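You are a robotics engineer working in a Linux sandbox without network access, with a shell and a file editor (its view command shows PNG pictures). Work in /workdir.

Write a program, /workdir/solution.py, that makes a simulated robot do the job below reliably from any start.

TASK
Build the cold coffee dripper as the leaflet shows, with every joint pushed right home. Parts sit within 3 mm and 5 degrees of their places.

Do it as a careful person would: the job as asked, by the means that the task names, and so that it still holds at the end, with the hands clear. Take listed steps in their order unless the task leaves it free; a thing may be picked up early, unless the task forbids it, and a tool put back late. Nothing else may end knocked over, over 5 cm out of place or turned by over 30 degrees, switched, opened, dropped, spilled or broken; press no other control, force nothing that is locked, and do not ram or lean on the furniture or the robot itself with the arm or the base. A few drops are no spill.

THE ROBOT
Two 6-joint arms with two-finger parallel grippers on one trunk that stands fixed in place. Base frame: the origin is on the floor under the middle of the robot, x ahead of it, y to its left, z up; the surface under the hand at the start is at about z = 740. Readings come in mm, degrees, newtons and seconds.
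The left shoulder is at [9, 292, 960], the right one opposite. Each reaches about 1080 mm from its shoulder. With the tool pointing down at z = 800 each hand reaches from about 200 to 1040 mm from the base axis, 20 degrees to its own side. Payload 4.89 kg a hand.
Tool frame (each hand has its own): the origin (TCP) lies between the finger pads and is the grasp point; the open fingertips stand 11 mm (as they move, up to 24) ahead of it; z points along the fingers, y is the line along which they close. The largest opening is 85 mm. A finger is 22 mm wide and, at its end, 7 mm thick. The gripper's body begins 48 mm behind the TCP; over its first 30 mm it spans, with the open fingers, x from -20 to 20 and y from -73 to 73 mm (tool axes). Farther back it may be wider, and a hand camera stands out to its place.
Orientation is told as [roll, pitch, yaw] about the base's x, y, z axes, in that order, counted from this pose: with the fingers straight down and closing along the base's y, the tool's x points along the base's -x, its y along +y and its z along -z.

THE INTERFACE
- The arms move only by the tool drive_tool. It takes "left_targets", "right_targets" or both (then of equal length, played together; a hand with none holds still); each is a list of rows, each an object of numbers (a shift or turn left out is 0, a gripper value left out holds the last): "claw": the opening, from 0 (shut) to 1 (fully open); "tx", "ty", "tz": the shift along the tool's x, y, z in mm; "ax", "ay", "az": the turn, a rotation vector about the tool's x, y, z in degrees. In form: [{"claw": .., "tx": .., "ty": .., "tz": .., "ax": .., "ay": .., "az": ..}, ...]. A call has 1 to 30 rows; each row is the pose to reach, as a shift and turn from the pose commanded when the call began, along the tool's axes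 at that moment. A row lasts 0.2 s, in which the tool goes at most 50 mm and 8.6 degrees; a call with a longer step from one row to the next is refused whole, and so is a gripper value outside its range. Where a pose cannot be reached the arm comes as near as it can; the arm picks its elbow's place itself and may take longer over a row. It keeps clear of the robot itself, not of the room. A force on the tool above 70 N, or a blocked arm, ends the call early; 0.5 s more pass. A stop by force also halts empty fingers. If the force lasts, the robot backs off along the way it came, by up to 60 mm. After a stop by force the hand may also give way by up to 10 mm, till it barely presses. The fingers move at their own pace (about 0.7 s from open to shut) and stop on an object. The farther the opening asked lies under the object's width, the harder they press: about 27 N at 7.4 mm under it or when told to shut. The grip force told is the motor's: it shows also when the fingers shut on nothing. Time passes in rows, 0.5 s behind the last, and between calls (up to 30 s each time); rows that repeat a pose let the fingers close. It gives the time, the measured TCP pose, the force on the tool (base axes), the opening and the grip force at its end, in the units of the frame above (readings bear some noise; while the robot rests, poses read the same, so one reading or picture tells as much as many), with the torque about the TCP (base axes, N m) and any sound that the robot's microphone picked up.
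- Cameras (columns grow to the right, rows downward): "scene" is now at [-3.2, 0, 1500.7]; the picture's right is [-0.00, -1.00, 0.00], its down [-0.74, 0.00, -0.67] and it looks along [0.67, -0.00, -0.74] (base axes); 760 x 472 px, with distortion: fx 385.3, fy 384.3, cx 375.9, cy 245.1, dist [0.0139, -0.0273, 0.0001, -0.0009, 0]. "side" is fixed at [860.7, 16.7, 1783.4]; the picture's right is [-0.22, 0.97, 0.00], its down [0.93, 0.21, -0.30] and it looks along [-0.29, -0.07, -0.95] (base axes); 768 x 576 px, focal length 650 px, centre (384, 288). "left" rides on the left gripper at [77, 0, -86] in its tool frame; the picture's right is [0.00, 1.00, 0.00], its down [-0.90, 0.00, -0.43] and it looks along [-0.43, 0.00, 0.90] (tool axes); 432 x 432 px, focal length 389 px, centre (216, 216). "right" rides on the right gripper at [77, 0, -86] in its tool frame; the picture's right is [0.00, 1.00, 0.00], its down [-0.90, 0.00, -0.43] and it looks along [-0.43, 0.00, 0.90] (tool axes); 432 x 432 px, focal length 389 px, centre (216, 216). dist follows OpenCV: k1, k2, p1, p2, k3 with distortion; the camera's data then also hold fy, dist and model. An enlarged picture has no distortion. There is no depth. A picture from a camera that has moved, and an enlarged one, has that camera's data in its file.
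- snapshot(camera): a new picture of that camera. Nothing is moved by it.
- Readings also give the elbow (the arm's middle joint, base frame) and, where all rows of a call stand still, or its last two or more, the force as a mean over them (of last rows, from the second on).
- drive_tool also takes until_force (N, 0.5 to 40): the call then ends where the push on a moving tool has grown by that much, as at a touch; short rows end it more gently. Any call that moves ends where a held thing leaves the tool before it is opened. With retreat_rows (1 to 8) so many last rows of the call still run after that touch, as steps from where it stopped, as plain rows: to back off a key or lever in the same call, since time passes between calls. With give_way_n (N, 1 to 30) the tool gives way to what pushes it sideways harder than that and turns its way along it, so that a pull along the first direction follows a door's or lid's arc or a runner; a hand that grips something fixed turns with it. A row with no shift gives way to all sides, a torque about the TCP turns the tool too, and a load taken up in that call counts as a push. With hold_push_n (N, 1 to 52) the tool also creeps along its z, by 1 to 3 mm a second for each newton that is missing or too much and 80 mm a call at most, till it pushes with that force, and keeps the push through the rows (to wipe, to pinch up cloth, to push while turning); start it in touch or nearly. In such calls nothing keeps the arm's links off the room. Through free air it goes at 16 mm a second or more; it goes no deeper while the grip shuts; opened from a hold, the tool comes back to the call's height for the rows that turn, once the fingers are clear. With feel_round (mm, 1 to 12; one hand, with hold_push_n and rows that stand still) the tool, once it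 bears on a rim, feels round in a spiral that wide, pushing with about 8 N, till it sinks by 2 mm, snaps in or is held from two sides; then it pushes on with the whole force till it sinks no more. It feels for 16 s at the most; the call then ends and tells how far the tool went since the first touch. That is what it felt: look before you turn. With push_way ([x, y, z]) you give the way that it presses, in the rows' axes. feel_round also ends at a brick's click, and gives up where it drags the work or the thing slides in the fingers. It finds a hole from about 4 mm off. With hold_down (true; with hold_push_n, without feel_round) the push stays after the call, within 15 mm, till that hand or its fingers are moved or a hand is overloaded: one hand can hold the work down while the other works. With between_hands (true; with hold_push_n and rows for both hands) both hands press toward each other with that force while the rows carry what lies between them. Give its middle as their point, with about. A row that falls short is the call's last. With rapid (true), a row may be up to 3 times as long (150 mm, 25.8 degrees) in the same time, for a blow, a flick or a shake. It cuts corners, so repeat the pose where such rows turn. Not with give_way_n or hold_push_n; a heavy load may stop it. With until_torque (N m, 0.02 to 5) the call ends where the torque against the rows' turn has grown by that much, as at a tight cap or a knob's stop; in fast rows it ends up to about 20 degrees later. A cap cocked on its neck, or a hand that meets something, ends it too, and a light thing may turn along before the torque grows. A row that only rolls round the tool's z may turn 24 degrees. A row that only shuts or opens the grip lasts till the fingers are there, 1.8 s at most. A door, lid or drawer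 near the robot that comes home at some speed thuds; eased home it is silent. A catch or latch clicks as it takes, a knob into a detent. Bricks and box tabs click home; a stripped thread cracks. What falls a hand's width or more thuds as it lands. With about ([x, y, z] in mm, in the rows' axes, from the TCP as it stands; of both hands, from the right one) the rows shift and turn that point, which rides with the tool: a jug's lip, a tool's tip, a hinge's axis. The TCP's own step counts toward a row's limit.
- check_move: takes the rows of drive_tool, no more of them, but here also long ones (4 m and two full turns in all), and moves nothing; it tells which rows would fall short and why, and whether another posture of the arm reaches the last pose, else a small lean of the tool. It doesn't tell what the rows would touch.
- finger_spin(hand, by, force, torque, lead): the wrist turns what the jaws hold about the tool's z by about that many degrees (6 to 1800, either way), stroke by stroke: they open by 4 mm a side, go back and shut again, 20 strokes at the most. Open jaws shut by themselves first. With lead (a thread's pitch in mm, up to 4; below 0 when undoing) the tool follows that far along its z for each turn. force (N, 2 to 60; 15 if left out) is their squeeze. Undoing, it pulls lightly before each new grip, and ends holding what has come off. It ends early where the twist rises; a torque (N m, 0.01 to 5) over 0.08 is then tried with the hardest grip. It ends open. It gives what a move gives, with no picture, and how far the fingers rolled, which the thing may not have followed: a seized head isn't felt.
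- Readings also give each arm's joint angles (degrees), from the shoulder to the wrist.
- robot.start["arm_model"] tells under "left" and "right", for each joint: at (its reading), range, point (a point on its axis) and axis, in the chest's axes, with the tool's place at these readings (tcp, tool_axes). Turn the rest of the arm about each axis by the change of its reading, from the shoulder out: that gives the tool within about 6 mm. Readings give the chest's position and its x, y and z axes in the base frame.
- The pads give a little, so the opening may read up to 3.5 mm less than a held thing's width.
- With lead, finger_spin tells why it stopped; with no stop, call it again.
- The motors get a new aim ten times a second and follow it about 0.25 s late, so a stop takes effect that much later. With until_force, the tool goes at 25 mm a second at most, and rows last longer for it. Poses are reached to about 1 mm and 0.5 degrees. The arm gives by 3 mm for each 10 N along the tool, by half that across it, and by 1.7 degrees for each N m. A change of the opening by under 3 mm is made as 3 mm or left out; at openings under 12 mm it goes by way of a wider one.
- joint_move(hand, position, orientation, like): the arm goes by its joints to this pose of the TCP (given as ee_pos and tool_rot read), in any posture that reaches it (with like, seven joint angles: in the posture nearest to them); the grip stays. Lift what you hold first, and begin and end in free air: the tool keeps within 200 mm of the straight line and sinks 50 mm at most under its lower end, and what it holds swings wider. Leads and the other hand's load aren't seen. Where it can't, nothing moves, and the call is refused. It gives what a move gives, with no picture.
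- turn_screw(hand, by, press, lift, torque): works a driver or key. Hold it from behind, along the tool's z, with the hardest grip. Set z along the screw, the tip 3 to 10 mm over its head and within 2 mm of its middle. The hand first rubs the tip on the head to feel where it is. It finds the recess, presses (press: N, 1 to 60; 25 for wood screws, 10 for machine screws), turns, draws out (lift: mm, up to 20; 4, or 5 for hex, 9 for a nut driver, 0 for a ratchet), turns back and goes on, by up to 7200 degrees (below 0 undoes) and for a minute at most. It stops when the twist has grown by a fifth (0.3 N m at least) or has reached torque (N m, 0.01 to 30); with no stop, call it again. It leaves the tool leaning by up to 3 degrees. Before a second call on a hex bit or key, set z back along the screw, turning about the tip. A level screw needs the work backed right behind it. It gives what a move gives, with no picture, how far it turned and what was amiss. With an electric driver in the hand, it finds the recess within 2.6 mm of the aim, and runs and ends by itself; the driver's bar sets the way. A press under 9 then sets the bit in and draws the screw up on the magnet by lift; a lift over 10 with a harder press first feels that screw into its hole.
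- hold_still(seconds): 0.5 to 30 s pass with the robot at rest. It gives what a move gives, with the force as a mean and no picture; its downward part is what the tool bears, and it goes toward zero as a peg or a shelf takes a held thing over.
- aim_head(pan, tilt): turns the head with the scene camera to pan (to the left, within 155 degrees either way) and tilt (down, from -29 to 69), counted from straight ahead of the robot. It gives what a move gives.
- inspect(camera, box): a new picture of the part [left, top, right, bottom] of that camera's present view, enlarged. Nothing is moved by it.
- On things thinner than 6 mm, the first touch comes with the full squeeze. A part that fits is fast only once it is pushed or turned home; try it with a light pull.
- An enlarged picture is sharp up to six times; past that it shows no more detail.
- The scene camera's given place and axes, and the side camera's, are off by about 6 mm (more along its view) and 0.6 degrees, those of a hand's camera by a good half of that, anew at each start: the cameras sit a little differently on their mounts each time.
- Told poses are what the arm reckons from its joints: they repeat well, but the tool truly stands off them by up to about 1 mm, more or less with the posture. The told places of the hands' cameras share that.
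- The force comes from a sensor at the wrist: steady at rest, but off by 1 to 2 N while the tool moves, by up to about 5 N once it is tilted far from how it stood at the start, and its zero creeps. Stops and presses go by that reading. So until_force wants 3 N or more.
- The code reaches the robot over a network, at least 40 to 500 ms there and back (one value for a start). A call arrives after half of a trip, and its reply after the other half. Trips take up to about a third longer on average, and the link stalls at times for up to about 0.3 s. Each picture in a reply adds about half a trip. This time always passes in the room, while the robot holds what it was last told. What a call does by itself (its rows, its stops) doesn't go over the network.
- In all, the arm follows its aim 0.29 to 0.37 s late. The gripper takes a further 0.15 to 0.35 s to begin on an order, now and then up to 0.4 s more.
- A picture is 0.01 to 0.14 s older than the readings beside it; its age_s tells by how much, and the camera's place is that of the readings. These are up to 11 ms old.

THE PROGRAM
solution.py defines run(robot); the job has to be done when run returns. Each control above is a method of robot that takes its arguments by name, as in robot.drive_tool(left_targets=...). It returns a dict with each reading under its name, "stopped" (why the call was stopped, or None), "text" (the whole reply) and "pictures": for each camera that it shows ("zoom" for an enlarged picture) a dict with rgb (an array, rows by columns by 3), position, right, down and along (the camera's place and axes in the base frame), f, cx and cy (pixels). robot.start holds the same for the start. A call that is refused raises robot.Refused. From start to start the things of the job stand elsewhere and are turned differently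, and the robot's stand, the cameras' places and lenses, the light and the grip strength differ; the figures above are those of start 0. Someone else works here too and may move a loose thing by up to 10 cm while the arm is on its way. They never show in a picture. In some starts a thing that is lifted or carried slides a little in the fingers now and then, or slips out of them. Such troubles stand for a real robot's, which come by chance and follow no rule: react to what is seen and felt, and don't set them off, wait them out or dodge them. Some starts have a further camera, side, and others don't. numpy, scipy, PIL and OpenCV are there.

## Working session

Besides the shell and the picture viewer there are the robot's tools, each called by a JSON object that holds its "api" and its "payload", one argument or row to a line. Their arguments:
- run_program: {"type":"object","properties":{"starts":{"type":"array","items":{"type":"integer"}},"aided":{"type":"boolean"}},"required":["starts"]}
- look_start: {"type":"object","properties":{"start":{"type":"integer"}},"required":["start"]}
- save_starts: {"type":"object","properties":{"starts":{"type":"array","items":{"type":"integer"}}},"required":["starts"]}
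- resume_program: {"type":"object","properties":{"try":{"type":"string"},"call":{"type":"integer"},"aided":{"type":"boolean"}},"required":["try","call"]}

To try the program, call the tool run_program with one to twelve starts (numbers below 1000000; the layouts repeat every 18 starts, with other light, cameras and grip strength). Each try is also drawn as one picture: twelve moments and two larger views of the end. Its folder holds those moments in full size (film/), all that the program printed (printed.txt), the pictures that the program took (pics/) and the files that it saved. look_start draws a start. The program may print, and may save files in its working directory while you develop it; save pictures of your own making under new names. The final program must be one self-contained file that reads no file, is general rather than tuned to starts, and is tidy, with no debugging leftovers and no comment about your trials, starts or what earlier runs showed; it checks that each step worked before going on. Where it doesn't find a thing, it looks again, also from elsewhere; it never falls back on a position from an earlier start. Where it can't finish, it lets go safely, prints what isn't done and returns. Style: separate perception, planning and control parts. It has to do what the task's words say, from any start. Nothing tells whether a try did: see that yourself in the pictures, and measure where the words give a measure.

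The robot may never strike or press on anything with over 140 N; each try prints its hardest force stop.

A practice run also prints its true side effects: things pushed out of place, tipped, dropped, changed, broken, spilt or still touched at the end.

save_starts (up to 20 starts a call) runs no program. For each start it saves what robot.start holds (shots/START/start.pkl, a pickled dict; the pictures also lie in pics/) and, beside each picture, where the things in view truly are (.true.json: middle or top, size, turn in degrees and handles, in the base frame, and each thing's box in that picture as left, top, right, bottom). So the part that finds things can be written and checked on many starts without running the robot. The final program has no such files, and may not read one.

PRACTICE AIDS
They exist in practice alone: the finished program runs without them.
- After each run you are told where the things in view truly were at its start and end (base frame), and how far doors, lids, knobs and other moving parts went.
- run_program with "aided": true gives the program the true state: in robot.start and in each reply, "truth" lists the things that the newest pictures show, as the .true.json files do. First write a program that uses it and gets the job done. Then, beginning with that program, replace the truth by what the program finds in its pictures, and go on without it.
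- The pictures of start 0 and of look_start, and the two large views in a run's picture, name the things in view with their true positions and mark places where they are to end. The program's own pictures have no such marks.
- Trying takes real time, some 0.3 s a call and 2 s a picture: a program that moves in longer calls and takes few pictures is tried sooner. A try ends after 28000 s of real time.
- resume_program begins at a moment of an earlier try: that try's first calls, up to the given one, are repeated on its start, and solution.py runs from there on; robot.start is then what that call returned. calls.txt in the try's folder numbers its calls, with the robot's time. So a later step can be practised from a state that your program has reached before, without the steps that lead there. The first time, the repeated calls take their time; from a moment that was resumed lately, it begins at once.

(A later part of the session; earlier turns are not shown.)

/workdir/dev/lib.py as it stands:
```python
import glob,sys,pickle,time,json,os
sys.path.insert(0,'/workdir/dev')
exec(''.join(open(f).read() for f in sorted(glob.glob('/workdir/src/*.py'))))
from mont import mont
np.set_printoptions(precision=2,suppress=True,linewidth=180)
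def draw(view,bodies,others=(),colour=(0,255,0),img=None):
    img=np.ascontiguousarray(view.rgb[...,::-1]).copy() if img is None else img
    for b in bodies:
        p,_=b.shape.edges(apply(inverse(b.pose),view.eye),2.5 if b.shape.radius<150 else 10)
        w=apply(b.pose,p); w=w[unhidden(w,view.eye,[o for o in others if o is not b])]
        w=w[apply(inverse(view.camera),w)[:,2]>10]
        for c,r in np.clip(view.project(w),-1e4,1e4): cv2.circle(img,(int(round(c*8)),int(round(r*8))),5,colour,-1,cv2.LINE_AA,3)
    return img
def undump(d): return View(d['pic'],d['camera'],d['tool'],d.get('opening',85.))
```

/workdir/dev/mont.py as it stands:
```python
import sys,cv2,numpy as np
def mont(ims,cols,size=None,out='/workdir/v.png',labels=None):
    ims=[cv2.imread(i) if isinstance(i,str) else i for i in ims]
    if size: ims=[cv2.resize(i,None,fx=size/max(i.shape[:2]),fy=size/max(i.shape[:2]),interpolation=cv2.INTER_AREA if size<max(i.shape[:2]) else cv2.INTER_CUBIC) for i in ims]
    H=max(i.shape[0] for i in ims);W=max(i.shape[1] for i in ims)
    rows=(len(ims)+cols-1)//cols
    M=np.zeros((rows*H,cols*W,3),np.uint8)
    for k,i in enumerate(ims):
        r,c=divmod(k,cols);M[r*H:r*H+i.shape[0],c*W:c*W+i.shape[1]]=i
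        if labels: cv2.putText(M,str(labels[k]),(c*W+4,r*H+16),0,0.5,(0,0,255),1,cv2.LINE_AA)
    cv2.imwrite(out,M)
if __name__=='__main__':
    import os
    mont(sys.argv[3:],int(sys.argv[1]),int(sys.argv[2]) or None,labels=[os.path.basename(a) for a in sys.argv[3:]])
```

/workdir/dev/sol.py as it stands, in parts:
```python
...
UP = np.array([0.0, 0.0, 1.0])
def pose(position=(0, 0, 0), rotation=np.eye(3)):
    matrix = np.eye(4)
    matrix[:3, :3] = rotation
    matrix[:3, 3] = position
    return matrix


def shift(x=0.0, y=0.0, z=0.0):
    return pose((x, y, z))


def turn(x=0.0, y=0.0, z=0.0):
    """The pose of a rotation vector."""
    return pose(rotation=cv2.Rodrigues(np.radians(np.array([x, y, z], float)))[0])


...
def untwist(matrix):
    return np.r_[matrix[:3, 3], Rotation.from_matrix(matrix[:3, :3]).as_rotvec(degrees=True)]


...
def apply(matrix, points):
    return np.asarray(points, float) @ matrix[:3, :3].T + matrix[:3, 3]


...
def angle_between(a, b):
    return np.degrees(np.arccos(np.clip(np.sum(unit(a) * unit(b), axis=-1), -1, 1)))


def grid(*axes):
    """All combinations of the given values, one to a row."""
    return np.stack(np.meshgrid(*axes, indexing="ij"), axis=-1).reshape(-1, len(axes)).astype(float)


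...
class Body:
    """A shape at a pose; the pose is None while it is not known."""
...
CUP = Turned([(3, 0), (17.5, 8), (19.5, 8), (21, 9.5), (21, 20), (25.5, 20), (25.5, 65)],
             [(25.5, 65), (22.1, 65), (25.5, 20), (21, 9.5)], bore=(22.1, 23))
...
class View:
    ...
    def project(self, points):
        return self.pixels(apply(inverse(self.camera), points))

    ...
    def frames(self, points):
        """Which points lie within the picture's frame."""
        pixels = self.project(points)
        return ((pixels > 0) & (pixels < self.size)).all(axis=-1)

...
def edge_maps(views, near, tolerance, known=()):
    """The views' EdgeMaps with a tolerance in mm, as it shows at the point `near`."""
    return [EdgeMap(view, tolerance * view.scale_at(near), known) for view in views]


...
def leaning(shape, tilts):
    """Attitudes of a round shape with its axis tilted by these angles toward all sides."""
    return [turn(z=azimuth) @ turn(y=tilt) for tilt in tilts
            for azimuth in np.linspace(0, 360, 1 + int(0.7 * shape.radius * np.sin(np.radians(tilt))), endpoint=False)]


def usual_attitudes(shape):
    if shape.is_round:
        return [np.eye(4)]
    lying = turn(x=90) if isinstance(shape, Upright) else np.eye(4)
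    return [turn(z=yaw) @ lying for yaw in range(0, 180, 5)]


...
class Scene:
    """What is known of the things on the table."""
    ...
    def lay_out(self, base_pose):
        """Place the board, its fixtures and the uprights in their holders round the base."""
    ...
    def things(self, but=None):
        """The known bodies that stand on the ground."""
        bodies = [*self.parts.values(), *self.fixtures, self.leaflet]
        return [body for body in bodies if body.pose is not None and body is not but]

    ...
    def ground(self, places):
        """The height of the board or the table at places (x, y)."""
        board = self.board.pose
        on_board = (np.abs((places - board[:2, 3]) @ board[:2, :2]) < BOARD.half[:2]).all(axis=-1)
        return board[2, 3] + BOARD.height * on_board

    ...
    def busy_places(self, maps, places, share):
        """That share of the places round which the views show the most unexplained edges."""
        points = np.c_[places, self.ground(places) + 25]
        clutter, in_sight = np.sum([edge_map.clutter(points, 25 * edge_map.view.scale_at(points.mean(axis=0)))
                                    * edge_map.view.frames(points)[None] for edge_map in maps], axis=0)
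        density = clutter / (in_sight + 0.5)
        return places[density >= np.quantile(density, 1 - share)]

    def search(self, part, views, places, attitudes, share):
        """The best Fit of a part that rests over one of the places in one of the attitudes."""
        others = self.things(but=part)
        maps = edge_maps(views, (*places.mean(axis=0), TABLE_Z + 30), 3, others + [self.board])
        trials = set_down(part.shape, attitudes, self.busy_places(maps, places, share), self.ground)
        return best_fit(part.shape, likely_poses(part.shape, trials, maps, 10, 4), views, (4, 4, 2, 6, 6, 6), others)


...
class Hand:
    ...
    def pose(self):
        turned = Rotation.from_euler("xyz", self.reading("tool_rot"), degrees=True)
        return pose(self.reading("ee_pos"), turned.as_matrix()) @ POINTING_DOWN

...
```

{"api": "run_program", "payload": {
  "starts": [0,1,2,3,7,8,9,10,11,12,13,16],
  "aided": true
}}

```text
start 0: the program ran to its end; ended at 91 s after 55 calls; force stops 0; side effects: none; picture: runs/007_start0/film.png
truly, at the start (base frame, mm): dripper base middle [645.0, -47.0, 761.0], turned -89.0 degrees; coffee beaker middle [528.0, 95.0, 786.0], turned 42.0 degrees; tall upright middle [610.0, 203.0, 807.0], turned -89.0 degrees; tall upright middle [609.0, 273.0, 807.0], turned -89.0 degrees; wide plank middle [773.0, 33.0, 756.0], turned 88.0 degrees; short upright middle [619.0, -297.0, 801.0], turned -89.0 degrees; short upright middle [620.0, -367.0, 801.0], turned -89.0 degrees; narrow plank middle [801.0, -168.0, 756.0], turned 54.0 degrees; filter cup middle [735.0, 330.0, 782.0], turned 111.0 degrees; drip spreader middle [692.0, -327.0, 762.0], turned -111.0 degrees; drip tank middle [804.0, -290.0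, 792.0], turned 56.0 degrees; drip tank lid middle [523.0, -167.0, 763.0], turned -178.0 degrees; coffee dripper parts board middle [675.0, -46.0, 756.0], turned -89.0 degrees
truly, at the end (base frame, mm): dripper base middle [645.0, -47.0, 761.0], turned -89.0 degrees; coffee beaker middle [528.0, 95.0, 786.0], turned 42.0 degrees; tall upright middle [610.0, 203.0, 807.0], turned -89.0 degrees; tall upright middle [609.0, 273.0, 807.0], turned -89.0 degrees; wide plank middle [773.0, 33.0, 756.0], turned 88.0 degrees; short upright middle [619.0, -297.0, 801.0], turned -89.0 degrees; short upright middle [620.0, -367.0, 801.0], turned -89.0 degrees; narrow plank middle [801.0, -168.0, 756.0], turned 54.0 degrees; filter cup middle [735.0, 330.0, 782.0], turned 111.0 degrees; drip spreader middle [692.0, -327.0, 762.0], turned -111.0 degrees; drip tank middle [804.0, -290.0, 792.0], turned 56.0 degrees; drip tank lid middle [523.0, -167.0, 763.0], turned -178.0 degrees; coffee dripper parts board middle [675.0, -46.0, 756.0], turned -89.0 degrees; coffee dripper leaflet middle [977.0, -57.0, 873.0], turned -90.0 degrees
base [650.97 -54.76 758.41  -0.    -0.     1.69]
left 6 [ 4.44  4.72  1.06  0.1  -0.04 -0.22] [644.23 -46.89 748.95   0.    -0.     1.02] 0.9225842356681824
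right 6 [ 0.82  0.47 -3.84  0.25  0.05  0.13] [644.98 -46.56 749.42   0.     0.     0.66] 0.8698872923851013
head [-10.32  -0.42   3.27  -0.59   0.1    0.85] 0.7937691807746887
leaflet [235.26 -15.46  -2.54   0.23   0.69  -0.77] 0.8581081032752991
90.5

start 1: the program ran to its end; ended at 90 s after 55 calls; force stops 0; side effects: none; picture: runs/007_start1/film.png
truly, at the start (base frame, mm): dripper base middle [543.0, 97.0, 761.0], turned -89.0 degrees; coffee beaker middle [441.0, 155.0, 786.0], turned 18.0 degrees; tall upright middle [511.0, 346.0, 807.0], turned -89.0 degrees; tall upright middle [510.0, 416.0, 807.0], turned -89.0 degrees; wide plank middle [637.0, 283.0, 756.0], turned 146.0 degrees; short upright middle [516.0, -154.0, 801.0], turned -89.0 degrees; short upright middle [516.0, -224.0, 801.0], turned -89.0 degrees; narrow plank middle [640.0, -55.0, 756.0], turned 179.0 degrees; filter cup middle [693.0, 439.0, 775.0], turned 154.0 degrees; drip spreader middle [636.0, -224.0, 762.0], turned -108.0 degrees; drip tank middle [707.0, -147.0, 792.0], turned -96.0 degrees; drip tank lid middle [408.0, -113.0, 762.0], turned -82.0 degrees; coffee dripper parts board middle [573.0, 97.0, 756.0], turned -89.0 degrees; coffee dripper leaflet middle [892.0, 166.0, 873.0], turned -94.0 degrees
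truly, at the end (base frame, mm): dripper base middle [543.0, 97.0, 761.0], turned -89.0 degrees; coffee beaker middle [441.0, 155.0, 786.0], turned 18.0 degrees; tall upright middle [511.0, 346.0, 807.0], turned -89.0 degrees; tall upright middle [510.0, 416.0, 807.0], turned -89.0 degrees; wide plank middle [637.0, 283.0, 756.0], turned 146.0 degrees; short upright middle [516.0, -154.0, 801.0], turned -89.0 degrees; short upright middle [516.0, -224.0, 801.0], turned -89.0 degrees; narrow plank middle [640.0, -55.0, 756.0], turned 179.0 degrees; filter cup middle [693.0, 439.0, 775.0], turned 154.0 degrees; drip spreader middle [636.0, -224.0, 762.0], turned -108.0 degrees; drip tank middle [707.0, -147.0, 792.0], turned -96.0 degrees; drip tank lid middle [408.0, -113.0, 762.0], turned -82.0 degrees; coffee dripper parts board middle [573.0, 97.0, 756.0], turned -89.0 degrees
base [541.93 100.59 742.44   0.     0.     0.47]
left 6 [ 3.08 -0.59  1.1   0.49  0.18  0.08] [543.99  97.15 748.61  -0.    -0.     0.92] 0.9477565884590149
right 6 [ 1.04 -2.48  0.95  0.45  0.08 -0.  ] [543.97  97.02 750.59   0.     0.     0.55] 0.9225731492042542
head [-2.85 -2.69 -4.61  0.27  0.37 -0.18] 0.8125921487808228
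leaflet [255.47  71.22  -4.15   0.54   0.51  -3.12] 0.8670384287834167
90.2

start 2: the program ran to its end; ended at 96 s after 55 calls; force stops 0; side effects: none; picture: runs/007_start2/film.png
truly, at the start (base frame, mm): dripper base middle [543.0, -60.0, 761.0], turned -89.0 degrees; coffee beaker middle [394.0, 142.0, 783.0], turned 124.0 degrees; tall upright middle [508.0, 190.0, 807.0], turned -89.0 degrees; tall upright middle [506.0, 260.0, 807.0], turned -89.0 degrees; wide plank middle [717.0, 70.0, 756.0], turned 99.0 degrees; short upright middle [518.0, -310.0, 801.0], turned -89.0 degrees; short upright middle [520.0, -380.0, 801.0], turned -89.0 degrees; narrow plank middle [692.0, -125.0, 756.0], turned -75.0 degrees; filter cup middle [527.0, 327.0, 782.0], turned -115.0 degrees; drip spreader middle [724.0, -306.0, 762.0], turned 88.0 degrees; drip tank middle [604.0, -268.0, 792.0], turned 145.0 degrees; drip tank lid middle [405.0, -225.0, 760.0], turned -16.0 degrees; coffee dripper parts board middle [573.0, -59.0, 756.0], turned -89.0 degrees; coffee dripper leaflet middle [903.0, -6.0, 873.0], turned -81.0 degrees
truly, at the end (base frame, mm): dripper base middle [543.0, -60.0, 761.0], turned -89.0 degrees; coffee beaker middle [394.0, 142.0, 783.0], turned 124.0 degrees; tall upright middle [508.0, 190.0, 807.0], turned -89.0 degrees; tall upright middle [506.0, 260.0, 807.0], turned -89.0 degrees; wide plank middle [717.0, 70.0, 756.0], turned 99.0 degrees; short upright middle [518.0, -310.0, 801.0], turned -89.0 degrees; short upright middle [520.0, -380.0, 801.0], turned -89.0 degrees; narrow plank middle [692.0, -125.0, 756.0], turned -75.0 degrees; filter cup middle [527.0, 327.0, 782.0], turned -115.0 degrees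; drip spreader middle [724.0, -306.0, 762.0], turned 88.0 degrees; drip tank middle [604.0, -268.0, 792.0], turned 145.0 degrees; drip tank lid middle [405.0, -225.0, 760.0], turned -16.0 degrees
base [541.78 -63.61 748.35  -0.     0.     1.51]
left 6 [-1.81 -0.63  6.48 -0.15  0.22 -0.22] [543.41 -60.34 749.88  -0.    -0.     1.3 ] 0.9486792683601379
right 6 [ 3.97 -1.98  3.22 -0.2  -0.34  0.5 ] [542.84 -59.39 750.01  -0.     0.     0.58] 0.8867209553718567
head [-6.2   0.45  0.95  0.2   0.17  0.82] 0.7887047529220581
leaflet [266.    30.81  -2.83   0.12   0.61   8.36] 0.8528838157653809
95.3

start 3: the program ran to its end; ended at 92 s after 55 calls; force stops 0; side effects: none; picture: runs/007_start3/film.png
truly, at the start (base frame, mm): dripper base middle [649.0, -4.0, 761.0], turned -94.0 degrees; coffee beaker middle [626.0, 193.0, 786.0], turned -16.0 degrees; tall upright middle [635.0, 248.0, 807.0], turned -94.0 degrees; tall upright middle [639.0, 318.0, 807.0], turned -94.0 degrees; wide plank middle [783.0, 142.0, 756.0], turned -74.0 degrees; short upright middle [604.0, -251.0, 801.0], turned -94.0 degrees; short upright middle [600.0, -321.0, 801.0], turned -94.0 degrees; narrow plank middle [786.0, -72.0, 756.0], turned 146.0 degrees; filter cup middle [546.0, 279.0, 782.0], turned 29.0 degrees; drip spreader middle [815.0, -235.0, 762.0], turned 127.0 degrees; drip tank middle [811.0, -320.0, 792.0], turned 2.0 degrees; drip tank lid middle [503.0, -124.0, 761.0], turned -144.0 degrees; coffee dripper parts board middle [679.0, -6.0, 756.0], turned -94.0 degrees
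truly, at the end (base frame, mm): dripper base middle [649.0, -4.0, 761.0], turned -94.0 degrees; coffee beaker middle [626.0, 193.0, 786.0], turned -16.0 degrees; tall upright middle [635.0, 248.0, 807.0], turned -94.0 degrees; tall upright middle [639.0, 318.0, 807.0], turned -94.0 degrees; wide plank middle [783.0, 142.0, 756.0], turned -74.0 degrees; short upright middle [604.0, -251.0, 801.0], turned -94.0 degrees; short upright middle [600.0, -321.0, 801.0], turned -94.0 degrees; narrow plank middle [786.0, -72.0, 756.0], turned 146.0 degrees; filter cup middle [546.0, 279.0, 782.0], turned 29.0 degrees; drip spreader middle [815.0, -235.0, 762.0], turned 127.0 degrees; drip tank middle [811.0, -320.0, 792.0], turned 2.0 degrees; drip tank lid middle [503.0, -124.0, 761.0], turned -144.0 degrees; coffee dripper parts board middle [679.0, -6.0, 756.0], turned -94.0 degrees
base [660.97   2.43 747.57   0.    -0.    -3.53]
left 6 [-0.68  2.28  2.6   0.02 -0.18  0.07] [649.27  -3.54 749.38   0.    -0.    -3.59] 0.9361615777015686
right 6 [-0.07 -0.49  0.85  0.28 -0.08  0.15] [649.15  -3.88 748.97  -0.     0.    -3.66] 0.9295396208763123
head [-0.45  4.26 -8.52 -0.23  0.39  0.06] 0.7548690438270569
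leaflet [233.45  47.2   -2.88   0.54   0.48   3.76] 0.8603603839874268
92.2

start 7: the program ran to its end; ended at 114 s after 55 calls; force stops 0; side effects: none; picture: runs/007_start7/film.png
truly, at the start (base frame, mm): dripper base middle [585.0, -43.0, 761.0], turned -90.0 degrees; coffee beaker middle [584.0, 136.0, 786.0], turned -139.0 degrees; tall upright middle [553.0, 207.0, 807.0], turned -90.0 degrees; tall upright middle [553.0, 277.0, 807.0], turned -90.0 degrees; wide plank middle [718.0, 8.0, 756.0], turned -109.0 degrees; short upright middle [557.0, -293.0, 801.0], turned -90.0 degrees; short upright middle [558.0, -363.0, 801.0], turned -90.0 degrees; narrow plank middle [736.0, -165.0, 756.0], turned -21.0 degrees; filter cup middle [535.0, 416.0, 765.0], turned -177.0 degrees; drip spreader middle [743.0, -377.0, 762.0], turned 104.0 degrees; drip tank middle [743.0, -295.0, 792.0], turned 1.0 degrees; drip tank lid middle [558.0, -216.0, 763.0], turned -48.0 degrees; coffee dripper parts board middle [615.0, -42.0, 756.0], turned -90.0 degrees
truly, at the end (base frame, mm): dripper base middle [585.0, -43.0, 761.0], turned -90.0 degrees; coffee beaker middle [584.0, 136.0, 786.0], turned -139.0 degrees; tall upright middle [553.0, 207.0, 807.0], turned -90.0 degrees; tall upright middle [553.0, 277.0, 807.0], turned -90.0 degrees; wide plank middle [718.0, 8.0, 756.0], turned -109.0 degrees; short upright middle [557.0, -293.0, 801.0], turned -90.0 degrees; short upright middle [558.0, -363.0, 801.0], turned -90.0 degrees; narrow plank middle [736.0, -165.0, 756.0], turned -21.0 degrees; filter cup middle [535.0, 416.0, 765.0], turned -177.0 degrees; drip spreader middle [743.0, -377.0, 762.0], turned 104.0 degrees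; drip tank middle [743.0, -295.0, 792.0], turned 1.0 degrees; drip tank lid middle [558.0, -216.0, 763.0], turned -48.0 degrees
base [583.99 -57.47 755.58  -0.    -0.    -0.3 ]
left 6 [-2.44  2.91 -2.41  0.29 -0.18  0.05] [585.74 -42.46 750.19  -0.    -0.     0.3 ] 0.9585753083229065
right 6 [-2.64 -0.78  9.51  0.03 -0.35  0.87] [585.29 -43.52 750.23  -0.    -0.    -0.05] 0.9357790350914001
head [-7.99 -0.69  6.52 -0.19 -0.36 -0.08] 0.7890707850456238
leaflet [251.7   68.43  -3.28   0.54   0.45  -2.15] 0.8790810108184814
113.4

start 8: the program ran to its end; ended at 96 s after 55 calls; force stops 0; side effects: none; picture: runs/007_start8/film.png
truly, at the start (base frame, mm): dripper base middle [597.0, 71.0, 761.0], turned -92.0 degrees; coffee beaker middle [578.0, 260.0, 786.0], turned 148.0 degrees; tall upright middle [575.0, 321.0, 807.0], turned -92.0 degrees; tall upright middle [576.0, 392.0, 807.0], turned -91.0 degrees; wide plank middle [725.0, 167.0, 756.0], turned -92.0 degrees; short upright middle [560.0, -178.0, 801.0], turned -92.0 degrees; short upright middle [558.0, -248.0, 801.0], turned -92.0 degrees; narrow plank middle [728.0, -61.0, 756.0], turned 24.0 degrees; filter cup middle [638.0, 364.0, 779.0], turned -138.0 degrees; drip spreader middle [467.0, -163.0, 762.0], turned -115.0 degrees; drip tank middle [739.0, -247.0, 792.0], turned 33.0 degrees; drip tank lid middle [459.0, 78.0, 761.0], turned 166.0 degrees; coffee dripper parts board middle [627.0, 70.0, 756.0], turned -92.0 degrees; coffee dripper leaflet middle [948.0, 70.0, 873.0], turned -98.0 degrees
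truly, at the end (base frame, mm): dripper base middle [597.0, 71.0, 761.0], turned -92.0 degrees; coffee beaker middle [578.0, 260.0, 786.0], turned 148.0 degrees; tall upright middle [575.0, 321.0, 807.0], turned -92.0 degrees; tall upright middle [576.0, 392.0, 807.0], turned -91.0 degrees; wide plank middle [725.0, 167.0, 756.0], turned -92.0 degrees; short upright middle [560.0, -178.0, 801.0], turned -92.0 degrees; short upright middle [558.0, -248.0, 801.0], turned -92.0 degrees; narrow plank middle [728.0, -61.0, 756.0], turned 24.0 degrees; filter cup middle [638.0, 364.0, 779.0], turned -138.0 degrees; drip spreader middle [467.0, -163.0, 762.0], turned -115.0 degrees; drip tank middle [739.0, -247.0, 792.0], turned 33.0 degrees; drip tank lid middle [459.0, 78.0, 761.0], turned 166.0 degrees; coffee dripper parts board middle [627.0, 70.0, 756.0], turned -92.0 degrees
base [606.86  76.7  752.17   0.    -0.    -1.38]
left 6 [ 0.2  -0.17  0.65  0.21 -0.04 -0.04] [597.25  70.12 749.08   0.    -0.    -1.57] 0.9506989121437073
right 6 [ 1.48  2.84  2.61  0.33  0.5  -0.18] [597.58  70.62 749.45   0.    -0.    -1.13] 0.9117156863212585
head [ 4.43  4.61 -2.63 -0.24  0.08 -0.29] 0.8029648661613464
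leaflet [256.53  18.62  -4.29   0.54   0.25  -5.31] 0.8730361461639404
96.1

start 9: the program ran to its end; ended at 102 s after 55 calls; force stops 0; side effects: none; picture: runs/007_start9/film.png
truly, at the start (base frame, mm): dripper base middle [640.0, 64.0, 761.0], turned -88.0 degrees; coffee beaker middle [543.0, 246.0, 786.0], turned 79.0 degrees; tall upright middle [601.0, 313.0, 807.0], turned -88.0 degrees; tall upright middle [599.0, 383.0, 807.0], turned -88.0 degrees; wide plank middle [761.0, 169.0, 756.0], turned -88.0 degrees; short upright middle [618.0, -186.0, 801.0], turned -88.0 degrees; short upright middle [620.0, -256.0, 801.0], turned -88.0 degrees; narrow plank middle [506.0, -75.0, 754.0], turned -87.0 degrees; filter cup middle [708.0, 389.0, 782.0], turned 163.0 degrees; drip spreader middle [796.0, -174.0, 762.0], turned 59.0 degrees; drip tank middle [653.0, -123.0, 778.0], turned -113.0 degrees; drip tank lid middle [789.0, 2.0, 763.0], turned -109.0 degrees; coffee dripper parts board middle [669.0, 65.0, 756.0], turned -88.0 degrees
truly, at the end (base frame, mm): dripper base middle [640.0, 64.0, 761.0], turned -88.0 degrees; coffee beaker middle [543.0, 246.0, 786.0], turned 79.0 degrees; tall upright middle [601.0, 313.0, 807.0], turned -88.0 degrees; tall upright middle [599.0, 383.0, 807.0], turned -88.0 degrees; wide plank middle [761.0, 169.0, 756.0], turned -88.0 degrees; short upright middle [618.0, -186.0, 801.0], turned -88.0 degrees; short upright middle [620.0, -256.0, 801.0], turned -88.0 degrees; narrow plank middle [506.0, -75.0, 754.0], turned -87.0 degrees; filter cup middle [708.0, 389.0, 782.0], turned 163.0 degrees; drip spreader middle [796.0, -174.0, 762.0], turned 59.0 degrees; drip tank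 middle [653.0, -123.0, 778.0], turned -113.0 degrees; drip tank lid middle [789.0, 2.0, 763.0], turned -109.0 degrees; coffee dripper parts board middle [669.0, 65.0, 756.0], turned -88.0 degrees
base [639.43  69.81 749.94   0.    -0.     2.19]
left 6 [ 0.53  0.34 -4.53 -0.16 -0.01  0.65] [639.46  64.22 748.8    0.     0.     1.27] 0.9249957203865051
right 6 [ 0.79  2.06 -0.18  0.28  0.29  0.01] [639.39  65.32 749.5   -0.    -0.     1.77] 0.9036653637886047
head [-0.37  0.49  1.44 -0.01  0.27  0.33] 0.7744384407997131
leaflet [256.29  -4.69  -4.35   0.56   0.13  -9.25] 0.8371719717979431
101.2

start 10: the program ran to its end; ended at 110 s after 55 calls; force stops 0; side effects: none; picture: runs/007_start10/film.png
truly, at the start (base frame, mm): dripper base middle [693.0, 16.0, 761.0], turned -89.0 degrees; coffee beaker middle [571.0, 219.0, 786.0], turned -12.0 degrees; tall upright middle [660.0, 266.0, 807.0], turned -89.0 degrees; tall upright middle [659.0, 336.0, 807.0], turned -89.0 degrees; wide plank middle [856.0, 184.0, 756.0], turned 107.0 degrees; short upright middle [665.0, -234.0, 801.0], turned -89.0 degrees; short upright middle [666.0, -304.0, 801.0], turned -89.0 degrees; narrow plank middle [841.0, -41.0, 756.0], turned -14.0 degrees; filter cup middle [639.0, 480.0, 765.0], turned -178.0 degrees; drip spreader middle [581.0, -220.0, 762.0], turned 117.0 degrees; drip tank middle [751.0, -270.0, 792.0], turned 113.0 degrees; drip tank lid middle [575.0, 83.0, 763.0], turned -124.0 degrees; coffee dripper parts board middle [723.0, 16.0, 756.0], turned -89.0 degrees
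truly, at the end (base frame, mm): dripper base middle [693.0, 16.0, 761.0], turned -89.0 degrees; coffee beaker middle [571.0, 219.0, 786.0], turned -12.0 degrees; tall upright middle [660.0, 266.0, 807.0], turned -89.0 degrees; tall upright middle [659.0, 336.0, 807.0], turned -89.0 degrees; wide plank middle [856.0, 184.0, 756.0], turned 107.0 degrees; short upright middle [665.0, -234.0, 801.0], turned -89.0 degrees; short upright middle [666.0, -304.0, 801.0], turned -89.0 degrees; narrow plank middle [841.0, -41.0, 756.0], turned -14.0 degrees; filter cup middle [639.0, 480.0, 765.0], turned -178.0 degrees; drip spreader middle [581.0, -220.0, 762.0], turned 117.0 degrees; drip tank middle [751.0, -270.0, 792.0], turned 113.0 degrees; drip tank lid middle [575.0, 83.0, 763.0], turned -124.0 degrees; coffee dripper parts board middle [723.0, 16.0, 756.0], turned -89.0 degrees
base [692.97  19.81 759.64   0.    -0.     0.46]
left 6 [-1.36  1.52 -1.11  0.52 -0.4   0.64] [692.47  15.06 749.48  -0.    -0.     0.16] 0.9455501437187195
right 6 [ 2.08  0.43 -5.82  0.06 -0.66  0.68] [692.93  15.69 749.65  -0.    -0.     0.07] 0.9183143377304077
head [-4.68  5.71 10.02 -0.04  0.48  0.31] 0.7828894257545471
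leaflet [275.82  63.49  -4.46   0.49  -0.33  -3.14] 0.8421326279640198
109.4

start 11: the program ran to its end; ended at 111 s after 55 calls; force stops 0; side effects: none; picture: runs/007_start11/film.png
truly, at the start (base frame, mm): dripper base middle [599.0, -15.0, 761.0], turned -91.0 degrees; coffee beaker middle [489.0, 13.0, 786.0], turned 116.0 degrees; tall upright middle [574.0, 236.0, 807.0], turned -91.0 degrees; tall upright middle [576.0, 306.0, 807.0], turned -91.0 degrees; wide plank middle [746.0, -35.0, 756.0], turned -63.0 degrees; short upright middle [563.0, -264.0, 801.0], turned -91.0 degrees; short upright middle [562.0, -334.0, 801.0], turned -91.0 degrees; narrow plank middle [785.0, -342.0, 755.0], turned 167.0 degrees; filter cup middle [478.0, 306.0, 782.0], turned 8.0 degrees; drip spreader middle [636.0, -333.0, 762.0], turned -93.0 degrees; drip tank middle [477.0, -296.0, 792.0], turned 109.0 degrees; drip tank lid middle [476.0, -158.0, 763.0], turned 112.0 degrees; coffee dripper parts board middle [629.0, -15.0, 756.0], turned -91.0 degrees; coffee dripper leaflet middle [966.0, 79.0, 873.0], turned -90.0 degrees
truly, at the end (base frame, mm): dripper base middle [599.0, -15.0, 761.0], turned -91.0 degrees; coffee beaker middle [489.0, 13.0, 786.0], turned 116.0 degrees; tall upright middle [574.0, 236.0, 807.0], turned -91.0 degrees; tall upright middle [576.0, 306.0, 807.0], turned -91.0 degrees; wide plank middle [746.0, -35.0, 756.0], turned -63.0 degrees; short upright middle [563.0, -264.0, 801.0], turned -91.0 degrees; short upright middle [562.0, -334.0, 801.0], turned -91.0 degrees; narrow plank middle [785.0, -342.0, 755.0], turned 167.0 degrees; filter cup middle [478.0, 306.0, 782.0], turned 8.0 degrees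; drip spreader middle [636.0, -333.0, 762.0], turned -93.0 degrees; drip tank middle [477.0, -296.0, 792.0], turned 109.0 degrees; drip tank lid middle [476.0, -158.0, 763.0], turned 112.0 degrees; coffee dripper parts board middle [629.0, -15.0, 756.0], turned -91.0 degrees
base [596.45 -22.7  739.12  -0.     0.    -1.24]
left 6 [-0.49 -1.23  0.63  0.09 -0.25 -0.48] [599.09 -14.44 749.48   0.     0.    -1.06] 0.9632157683372498
right 6 [ 2.53 -0.28 -3.64 -0.14 -0.16  0.59] [598.9  -14.48 749.57  -0.     0.    -1.36] 0.9261209964752197
head [-4.04  2.34 -4.93  0.66 -0.25  0.18] 0.8186991810798645
leaflet [269.47  97.6   -3.6    0.53   0.24   2.71] 0.9060539603233337
110.3

start 12: the program ran to its end; ended at 98 s after 55 calls; force stops 0; side effects: none; picture: runs/007_start12/film.png
truly, at the start (base frame, mm): dripper base middle [600.0, -32.0, 761.0], turned -90.0 degrees; coffee beaker middle [453.0, 45.0, 782.0], turned -64.0 degrees; tall upright middle [570.0, 218.0, 807.0], turned -90.0 degrees; tall upright middle [571.0, 288.0, 807.0], turned -90.0 degrees; wide plank middle [747.0, 99.0, 756.0], turned -77.0 degrees; short upright middle [570.0, -282.0, 801.0], turned -90.0 degrees; short upright middle [570.0, -352.0, 801.0], turned -90.0 degrees; narrow plank middle [784.0, -420.0, 755.0], turned -107.0 degrees; filter cup middle [604.0, 414.0, 768.0], turned -173.0 degrees; drip spreader middle [647.0, -365.0, 762.0], turned 28.0 degrees; drip tank middle [748.0, -246.0, 792.0], turned 154.0 degrees; drip tank lid middle [475.0, -71.0, 763.0], turned -143.0 degrees; coffee dripper parts board middle [630.0, -32.0, 756.0], turned -90.0 degrees; coffee dripper leaflet middle [943.0, 67.0, 873.0], turned -86.0 degrees
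truly, at the end (base frame, mm): dripper base middle [600.0, -32.0, 761.0], turned -90.0 degrees; coffee beaker middle [453.0, 45.0, 782.0], turned -64.0 degrees; tall upright middle [570.0, 218.0, 807.0], turned -90.0 degrees; tall upright middle [571.0, 288.0, 807.0], turned -90.0 degrees; wide plank middle [747.0, 99.0, 756.0], turned -77.0 degrees; short upright middle [570.0, -282.0, 801.0], turned -90.0 degrees; short upright middle [570.0, -352.0, 801.0], turned -90.0 degrees; narrow plank middle [784.0, -420.0, 755.0], turned -107.0 degrees; filter cup middle [604.0, 414.0, 768.0], turned -173.0 degrees; drip spreader middle [647.0, -365.0, 762.0], turned 28.0 degrees; drip tank middle [748.0, -246.0, 792.0], turned 154.0 degrees; drip tank lid middle [475.0, -71.0, 763.0], turned -143.0 degrees
base [594.65 -33.41 748.5    0.     0.    -0.57]
left 6 [ 0.21  0.49 -9.13  0.05 -0.53  0.43] [600.57 -32.19 750.02  -0.     0.    -0.8 ] 0.8947381973266602
right 6 [ 3.78  3.56  2.11 -0.22 -0.14 -0.74] [600.77 -32.5  749.77  -0.    -0.     0.3 ] 0.9317850470542908
head [ 8.12  0.25  5.14  0.34 -0.54 -0.7 ] 0.817575216293335
leaflet [246.13  93.65  -2.49  -0.29   0.61   3.42] 0.8918918967247009
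97.6

start 13: the program ran to its end; ended at 93 s after 55 calls; force stops 0; side effects: none; picture: runs/007_start13/film.png
truly, at the start (base frame, mm): dripper base middle [586.0, 53.0, 761.0], turned -88.0 degrees; coffee beaker middle [463.0, 39.0, 786.0], turned 48.0 degrees; tall upright middle [548.0, 301.0, 807.0], turned -88.0 degrees; tall upright middle [545.0, 371.0, 807.0], turned -88.0 degrees; wide plank middle [731.0, 166.0, 756.0], turned 109.0 degrees; short upright middle [565.0, -198.0, 801.0], turned -88.0 degrees; short upright middle [567.0, -268.0, 801.0], turned -88.0 degrees; narrow plank middle [763.0, -12.0, 756.0], turned 97.0 degrees; filter cup middle [692.0, 391.0, 782.0], turned 74.0 degrees; drip spreader middle [737.0, -262.0, 762.0], turned -115.0 degrees; drip tank middle [597.0, -144.0, 778.0], turned 70.0 degrees; drip tank lid middle [485.0, -74.0, 763.0], turned -138.0 degrees; coffee dripper parts board middle [616.0, 54.0, 756.0], turned -88.0 degrees; coffee dripper leaflet middle [928.0, 84.0, 873.0], turned -89.0 degrees
truly, at the end (base frame, mm): dripper base middle [586.0, 53.0, 761.0], turned -88.0 degrees; coffee beaker middle [463.0, 39.0, 786.0], turned 48.0 degrees; tall upright middle [548.0, 301.0, 807.0], turned -88.0 degrees; tall upright middle [545.0, 371.0, 807.0], turned -88.0 degrees; wide plank middle [731.0, 166.0, 756.0], turned 109.0 degrees; short upright middle [565.0, -198.0, 801.0], turned -88.0 degrees; short upright middle [567.0, -268.0, 801.0], turned -88.0 degrees; narrow plank middle [763.0, -12.0, 756.0], turned 97.0 degrees; filter cup middle [692.0, 391.0, 782.0], turned 74.0 degrees; drip spreader middle [737.0, -262.0, 762.0], turned -115.0 degrees; drip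 tank middle [597.0, -144.0, 778.0], turned 70.0 degrees; drip tank lid middle [485.0, -74.0, 763.0], turned -138.0 degrees; coffee dripper parts board middle [616.0, 54.0, 756.0], turned -88.0 degrees
base [585.29  55.21 751.57   0.    -0.     2.25]
left 6 [ 0.95 -0.85 -4.77  0.17  0.12 -0.19] [586.37  52.58 749.77   0.    -0.     2.19] 0.9462810158729553
right 6 [ 5.81  0.12 -2.37  0.29 -0.45  0.41] [586.23  52.44 748.99  -0.    -0.     1.54] 0.9332327246665955
head [-4.49  0.76  4.29 -0.04  0.45  0.55] 0.8178428411483765
leaflet [247.03  20.03  -3.37   0.56   0.43  -0.16] 0.8918918967247009
92.2

start 16: the program ran to its end; ended at 93 s after 55 calls; force stops 0; side effects: none; picture: runs/007_start16/film.png
truly, at the start (base frame, mm): dripper base middle [546.0, 14.0, 761.0], turned -89.0 degrees; coffee beaker middle [402.0, 98.0, 784.0], turned 37.0 degrees; tall upright middle [514.0, 264.0, 807.0], turned -89.0 degrees; tall upright middle [513.0, 334.0, 807.0], turned -89.0 degrees; wide plank middle [715.0, 141.0, 756.0], turned 94.0 degrees; short upright middle [518.0, -236.0, 801.0], turned -89.0 degrees; short upright middle [519.0, -306.0, 801.0], turned -89.0 degrees; narrow plank middle [656.0, -91.0, 756.0], turned -77.0 degrees; filter cup middle [451.0, 398.0, 782.0], turned 151.0 degrees; drip spreader middle [610.0, -259.0, 762.0], turned -16.0 degrees; drip tank middle [707.0, -234.0, 792.0], turned 92.0 degrees; drip tank lid middle [408.0, -126.0, 761.0], turned -93.0 degrees; coffee dripper parts board middle [576.0, 14.0, 756.0], turned -89.0 degrees; coffee dripper leaflet middle [891.0, 9.0, 873.0], turned -89.0 degrees
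truly, at the end (base frame, mm): dripper base middle [546.0, 14.0, 761.0], turned -89.0 degrees; coffee beaker middle [402.0, 98.0, 784.0], turned 37.0 degrees; tall upright middle [514.0, 264.0, 807.0], turned -89.0 degrees; tall upright middle [513.0, 334.0, 807.0], turned -89.0 degrees; wide plank middle [715.0, 141.0, 756.0], turned 94.0 degrees; short upright middle [518.0, -236.0, 801.0], turned -89.0 degrees; short upright middle [519.0, -306.0, 801.0], turned -89.0 degrees; narrow plank middle [656.0, -91.0, 756.0], turned -77.0 degrees; filter cup middle [451.0, 398.0, 782.0], turned 151.0 degrees; drip spreader middle [610.0, -259.0, 762.0], turned -16.0 degrees; drip tank middle [707.0, -234.0, 792.0], turned 92.0 degrees; drip tank lid middle [408.0, -126.0, 761.0], turned -93.0 degrees; coffee dripper leaflet middle [891.0, 9.0, 873.0], turned -89.0 degrees; coffee dripper parts board middle [576.0, 14.0, 756.0], turned -89.0 degrees
base [543.19  22.56 741.35   0.     0.     0.43]
left 6 [ 0.51  1.04 -1.08 -0.07  0.1  -0.37] [546.15  13.93 749.69   0.     0.     0.85] 0.9278907775878906
right 6 [ 2.29 -0.91 -1.3   0.31 -0.6   0.19] [545.88  14.   749.41  -0.     0.     0.48] 0.9392380714416504
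head [ 4.11 -0.45 -3.7   0.42  0.27 -0.16] 0.8047645092010498
leaflet [248.5  -10.33  -3.35   0.49   0.39   1.49] 0.8930947184562683
93.2
```

```bash
ls /workdir/runs
```

```text
002_start4
003_start0
004_start0
005_start0
006_start4
007_start0
007_start1
007_start10
007_start11
007_start12
007_start13
007_start16
007_start2
007_start3
007_start7
007_start8
007_start9
```

```bash
cd /workdir && cat >> dev/lib.py <<'E'
NAMES={'beaker':'coffee beaker','wide plank':'wide plank','narrow plank':'narrow plank','filter cup':'filter cup','spreader':'drip spreader','tank':'drip tank','lid':'drip tank lid'}
def truth(k):
    T={}
    for f in glob.glob(f'/workdir/shots/{k%18}/pics/*.true.json'):
        for t in json.load(open(f))['things']: T[t['name']]=t
    return T
def load_scene(path):
    D=pickle.load(open(path,'rb')); s=Scene(); b=D['base']; b=shift(*b[:3,3])@turn(z=untwist(b)[5]); s.lay_out(b); s.leaflet.pose=D['leaflet_pose']
    return s,[undump(d) for d in D['survey']]
E
cat > dev/t12.py <<'E'
exec(open('/workdir/dev/lib.py').read())
cv2.setNumThreads(1)
for k in map(int,sys.argv[1:]):
    s,views=load_scene(glob.glob(f'runs/00[67]_start{k}/survey.pkl')[0]); T=truth(k)
    places=apply(s.board.pose,grid(np.arange(-235,236,4),np.arange(-510,511,4),(0,)))[:,:2]
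    for att,share in((usual_attitudes,0.2),(unusual_attitudes,0.04)):
      for n in ['wide plank','narrow plank','spreader','lid','filter cup','tank','beaker']:
        p=s.parts[n]
        if p.pose is not None: continue
        t=time.time(); f=s.search(p,views,places,att(p.shape),share); tr=T[NAMES[n]]
        e=np.linalg.norm(apply(f.pose,p.shape.middle)-tr['centre']); tilt=angle_between(f.pose[:3,2],UP)
        ok=e<5 and abs(tilt-tr['tilt'])<6
        print(k,att.__name__[:7],f'{n:13s} sup {f.support:.2f} err {e:6.1f} tilt {tilt:5.1f}/{tr["tilt"]}  {time.time()-t:.1f}s','' if ok else 'WRONG',flush=True)
        if ok: p.pose=f.pose
E
export OMP_NUM_THREADS=1 OPENBLAS_NUM_THREADS=1; (python3 dev/t12.py 0 1 2 3 4 7 8 > /tmp/a.txt 2>&1 &  python3 dev/t12.py 9 10 11 12 13 16 > /tmp/b.txt 2>&1; wait); cat /tmp/a.txt /tmp/b.txt
```

```text
0 usual_a wide plank    sup 0.88 err    1.3 tilt   0.2/0  10.5s 
0 usual_a narrow plank  sup 0.77 err    1.2 tilt   0.4/0  6.6s 
0 usual_a spreader      sup 0.83 err    1.1 tilt   0.8/0  0.7s 
0 usual_a lid           sup 0.77 err    1.1 tilt   0.3/0  0.7s 
0 usual_a filter cup    sup 0.63 err    0.7 tilt   0.5/0  0.7s 
0 usual_a tank          sup 0.65 err    1.0 tilt   0.2/0  1.1s 
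0 usual_a beaker        sup 0.76 err    1.3 tilt   0.6/0  1.1s 
1 usual_a wide plank    sup 0.77 err    1.7 tilt   0.1/0  10.9s 
1 usual_a narrow plank  sup 0.88 err    1.1 tilt   1.0/0  7.1s 
1 usual_a spreader      sup 0.86 err    1.9 tilt   0.3/0  0.7s 
1 usual_a lid           sup 0.75 err    1.3 tilt  22.7/23  0.8s 
1 usual_a filter cup    sup 0.50 err  586.5 tilt   1.9/90  0.6s WRONG
1 usual_a tank          sup 0.70 err    1.4 tilt   0.7/0  1.1s 
1 usual_a beaker        sup 0.68 err    0.8 tilt   0.5/0  1.0s 
1 unusual filter cup    sup 0.67 err    2.9 tilt  90.1/90  6.1s 
2 usual_a wide plank    sup 0.89 err    2.2 tilt   0.3/0  9.4s 
2 usual_a narrow plank  sup 0.87 err    1.9 tilt   0.3/0  6.7s 
2 usual_a spreader      sup 0.62 err    1.0 tilt   7.7/0  0.7s WRONG
2 usual_a lid           sup 0.53 err    5.5 tilt  18.0/18  0.8s WRONG
2 usual_a filter cup    sup 0.61 err    4.5 tilt   0.7/0  0.7s 
2 usual_a tank          sup 0.62 err    3.1 tilt   0.1/0  1.2s 
2 usual_a beaker        sup 0.38 err    6.2 tilt   3.4/20  1.0s WRONG
2 unusual spreader      sup 0.56 err    2.6 tilt   6.3/0  2.1s WRONG
2 unusual lid           sup 0.63 err    3.5 tilt  19.1/18  2.4s 
2 unusual beaker        sup 0.62 err    3.2 tilt  20.2/20  7.2s 
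3 usual_a wide plank    sup 0.97 err    0.3 tilt   0.2/0  9.9s 
3 usual_a narrow plank  sup 0.93 err    0.7 tilt   0.3/0  6.3s 
3 usual_a spreader      sup 0.79 err    1.3 tilt   0.4/0  0.7s 
3 usual_a lid           sup 0.81 err    0.5 tilt  20.6/22  0.7s 
3 usual_a filter cup    sup 0.88 err    0.9 tilt   0.5/0  0.7s 
3 usual_a tank          sup 0.76 err    1.3 tilt   0.5/0  1.2s 
3 usual_a beaker        sup 0.68 err    0.5 tilt   0.4/0  1.2s 
4 usual_a wide plank    sup 0.76 err    3.2 tilt   0.8/0  9.1s 
4 usual_a narrow plank  sup 0.75 err    1.8 tilt   0.5/0  6.1s 
4 usual_a spreader      sup 0.63 err    5.6 tilt   3.3/0  0.7s WRONG
4 usual_a lid           sup 0.61 err    2.8 tilt   1.1/0  0.7s 
4 usual_a filter cup    sup 0.50 err  409.1 tilt   3.8/96  0.7s WRONG
4 usual_a tank          sup 0.50 err   32.0 tilt   4.5/90  1.1s WRONG
4 usual_a beaker        sup 0.61 err    2.8 tilt   1.4/0  1.0s 
4 unusual spreader      sup 0.46 err  213.9 tilt 152.4/0  2.6s WRONG
4 unusual filter cup    sup 0.63 err    3.1 tilt  98.1/96  7.0s 
4 unusual tank          sup 0.67 err    2.4 tilt  89.3/90  18.1s 
7 usual_a wide plank    sup 0.91 err    2.0 tilt   0.2/0  10.1s 
7 usual_a narrow plank  sup 0.89 err    2.7 tilt   0.3/0  8.5s 
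7 usual_a spreader      sup 0.86 err    3.5 tilt   0.9/0  1.0s 
7 usual_a lid           sup 0.75 err    1.3 tilt   0.2/0  1.0s 
7 usual_a filter cup    sup 0.55 err  285.5 tilt   7.2/90  1.0s WRONG
7 usual_a tank          sup 0.64 err    3.0 tilt   1.0/0  1.6s 
7 usual_a beaker        sup 0.68 err    1.3 tilt   0.7/0  1.5s 
7 unusual filter cup    sup 0.64 err    4.8 tilt  89.6/90  7.3s 
8 usual_a wide plank    sup 0.75 err    1.3 tilt   0.4/0  13.1s 
8 usual_a narrow plank  sup 0.80 err    3.5 tilt   0.7/0  9.1s 
8 usual_a spreader      sup 0.82 err    3.3 tilt   0.9/0  0.9s 
8 usual_a lid           sup 0.79 err    1.6 tilt  20.7/21  1.0s 
8 usual_a filter cup    sup 0.51 err  618.1 tilt   2.5/58  1.0s WRONG
8 usual_a tank          sup 0.54 err    2.0 tilt   0.7/0  1.5s 
8 usual_a beaker        sup 0.73 err    1.8 tilt   0.6/0  1.6s 
8 unusual filter cup    sup 0.65 err    2.4 tilt  57.7/58  8.4s 
9 usual_a wide plank    sup 0.82 err    0.4 tilt   0.3/0  10.4s 
9 usual_a narrow plank  sup 0.81 err    1.9 tilt  15.0/16  6.1s 
9 usual_a spreader      sup 0.74 err    0.4 tilt   1.1/0  0.7s 
9 usual_a lid           sup 0.78 err    3.7 tilt   0.3/0  0.8s 
9 usual_a filter cup    sup 0.69 err    2.6 tilt   1.0/0  0.8s 
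9 usual_a tank          sup 0.46 err  386.1 tilt   0.1/90  1.3s WRONG
9 usual_a beaker        sup 0.65 err    3.1 tilt   0.4/0  1.2s 
9 unusual tank          sup 0.67 err    5.9 tilt  88.8/90  18.0s WRONG
10 usual_a wide plank    sup 0.74 err    3.1 tilt   0.4/0  8.0s 
10 usual_a narrow plank  sup 0.77 err    1.3 tilt   0.2/0  5.2s 
10 usual_a spreader      sup 0.84 err    3.5 tilt   1.3/0  0.7s 
10 usual_a lid           sup 0.82 err    2.3 tilt   0.7/0  0.7s 
10 usual_a filter cup    sup 0.52 err  760.8 tilt   0.8/90  0.7s WRONG
10 usual_a tank          sup 0.59 err    2.3 tilt   0.3/0  1.1s 
10 usual_a beaker        sup 0.67 err    2.9 tilt   0.3/0  1.1s 
10 unusual filter cup    sup 0.65 err    7.8 tilt  93.2/90  6.0s WRONG
11 usual_a wide plank    sup 0.96 err    0.6 tilt   0.2/0  7.6s 
11 usual_a narrow plank  sup 0.59 err    2.7 tilt   3.9/9  5.1s 
11 usual_a spreader      sup 0.82 err    0.9 tilt   0.3/0  0.7s 
11 usual_a lid           sup 0.87 err    0.7 tilt   0.2/0  0.7s 
11 usual_a filter cup    sup 0.89 err    1.1 tilt   0.7/0  0.7s 
11 usual_a tank          sup 0.68 err    1.2 tilt   0.3/0  1.0s 
11 usual_a beaker        sup 0.64 err    1.4 tilt   0.6/0  1.0s 
12 usual_a wide plank    sup 0.85 err    1.5 tilt   0.3/0  8.9s 
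12 usual_a narrow plank  sup 0.72 err    3.3 tilt   9.2/9  5.7s 
12 usual_a spreader      sup 0.66 err    2.8 tilt   0.2/0  0.7s 
12 usual_a lid           sup 0.89 err    1.8 tilt   0.3/0  0.7s 
12 usual_a filter cup    sup 0.53 err  401.0 tilt   3.9/66  0.7s WRONG
12 usual_a tank          sup 0.61 err    2.9 tilt   1.4/0  1.1s 
12 usual_a beaker        sup 0.40 err    4.9 tilt   3.5/17  1.0s WRONG
12 unusual filter cup    sup 0.50 err  400.5 tilt   6.3/66  5.8s WRONG
12 unusual beaker        sup 0.66 err    1.5 tilt  17.3/17  7.1s 
13 usual_a wide plank    sup 0.78 err    1.6 tilt   0.3/0  9.1s 
13 usual_a narrow plank  sup 0.90 err    3.0 tilt   0.3/0  6.1s 
13 usual_a spreader      sup 0.64 err    1.9 tilt   1.8/0  0.7s 
13 usual_a lid           sup 0.80 err    2.4 tilt   0.3/0  0.8s 
13 usual_a filter cup    sup 0.70 err    4.2 tilt   1.0/0  0.8s 
13 usual_a tank          sup 0.47 err   31.3 tilt   4.0/90  1.2s WRONG
13 usual_a beaker        sup 0.64 err    2.0 tilt   0.3/0  1.1s 
13 unusual tank          sup 0.78 err    1.8 tilt  89.7/90  17.6s 
16 usual_a wide plank    sup 0.95 err    0.7 tilt   0.3/0  9.1s 
16 usual_a narrow plank  sup 0.85 err    1.0 tilt   0.2/0  8.0s 
16 usual_a spreader      sup 0.89 err    0.8 tilt   0.1/0  1.0s 
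16 usual_a lid           sup 0.77 err    1.0 tilt  19.5/20  1.0s 
16 usual_a filter cup    sup 0.91 err    1.3 tilt   1.2/0  0.9s 
16 usual_a tank          sup 0.73 err    0.7 tilt   0.4/0  1.4s 
16 usual_a beaker        sup 0.38 err    3.1 tilt   3.7/23  1.3s WRONG
16 unusual beaker        sup 0.60 err    2.6 tilt  22.6/23  9.7s 
```

```bash
cd /workdir && cat > dev/t13.py <<'E'
exec(open('/workdir/dev/lib.py').read())
ims=[]
for k in (12,10):
    s,views=load_scene(glob.glob(f'runs/00[67]_start{k}/survey.pkl')[0]); T=truth(k)
    places=apply(s.board.pose,grid(np.arange(-235,236,4),np.arange(-510,511,4),(0,)))[:,:2]
    for n in ['wide plank','narrow plank','spreader','lid','tank','beaker']:
        p=s.parts[n]; c=np.array(T[NAMES[n]]['centre'][:2]); 
        p.pose=s.search(p,views,c+grid(np.arange(-12,13,4),np.arange(-12,13,4)),usual_attitudes(p.shape)+(leaning(p.shape,(18,)) if p.shape.is_round else []),1).pose
    p=s.parts['filter cup']; f=s.search(p,views,places,usual_attitudes(CUP),0.2); print(untwist(f.pose),f.support)
    maps=edge_maps(views,(600,0,770),3,s.things(p)+[s.board]); bp=s.busy_places(maps,places,0.04)
    for v,m in zip(views,maps):
        if v.frames(apply(f.pose,CUP.middle)) or v.frames(np.array(T['filter cup']['centre'])):
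            im=draw(v,[Body(CUP,f.pose)]); 
            for c,r in v.project(np.c_[bp,s.ground(bp)+25]): cv2.circle(im,(int(c),int(r)),1,(255,0,0),-1)
            ims+=[im,cv2.cvtColor(np.clip(m.near.max(0)*200+50*m.open,0,255).astype(np.uint8),cv2.COLOR_GRAY2BGR)]
mont(ims[:24],6,330)
E
python3 dev/t13.py
```

```text
[853.59   9.29 738.07  -0.87   2.48   0.03] 0.34294232726097107
[620.83 481.92 737.86   0.12   3.25   0.  ] 0.2495177537202835
```

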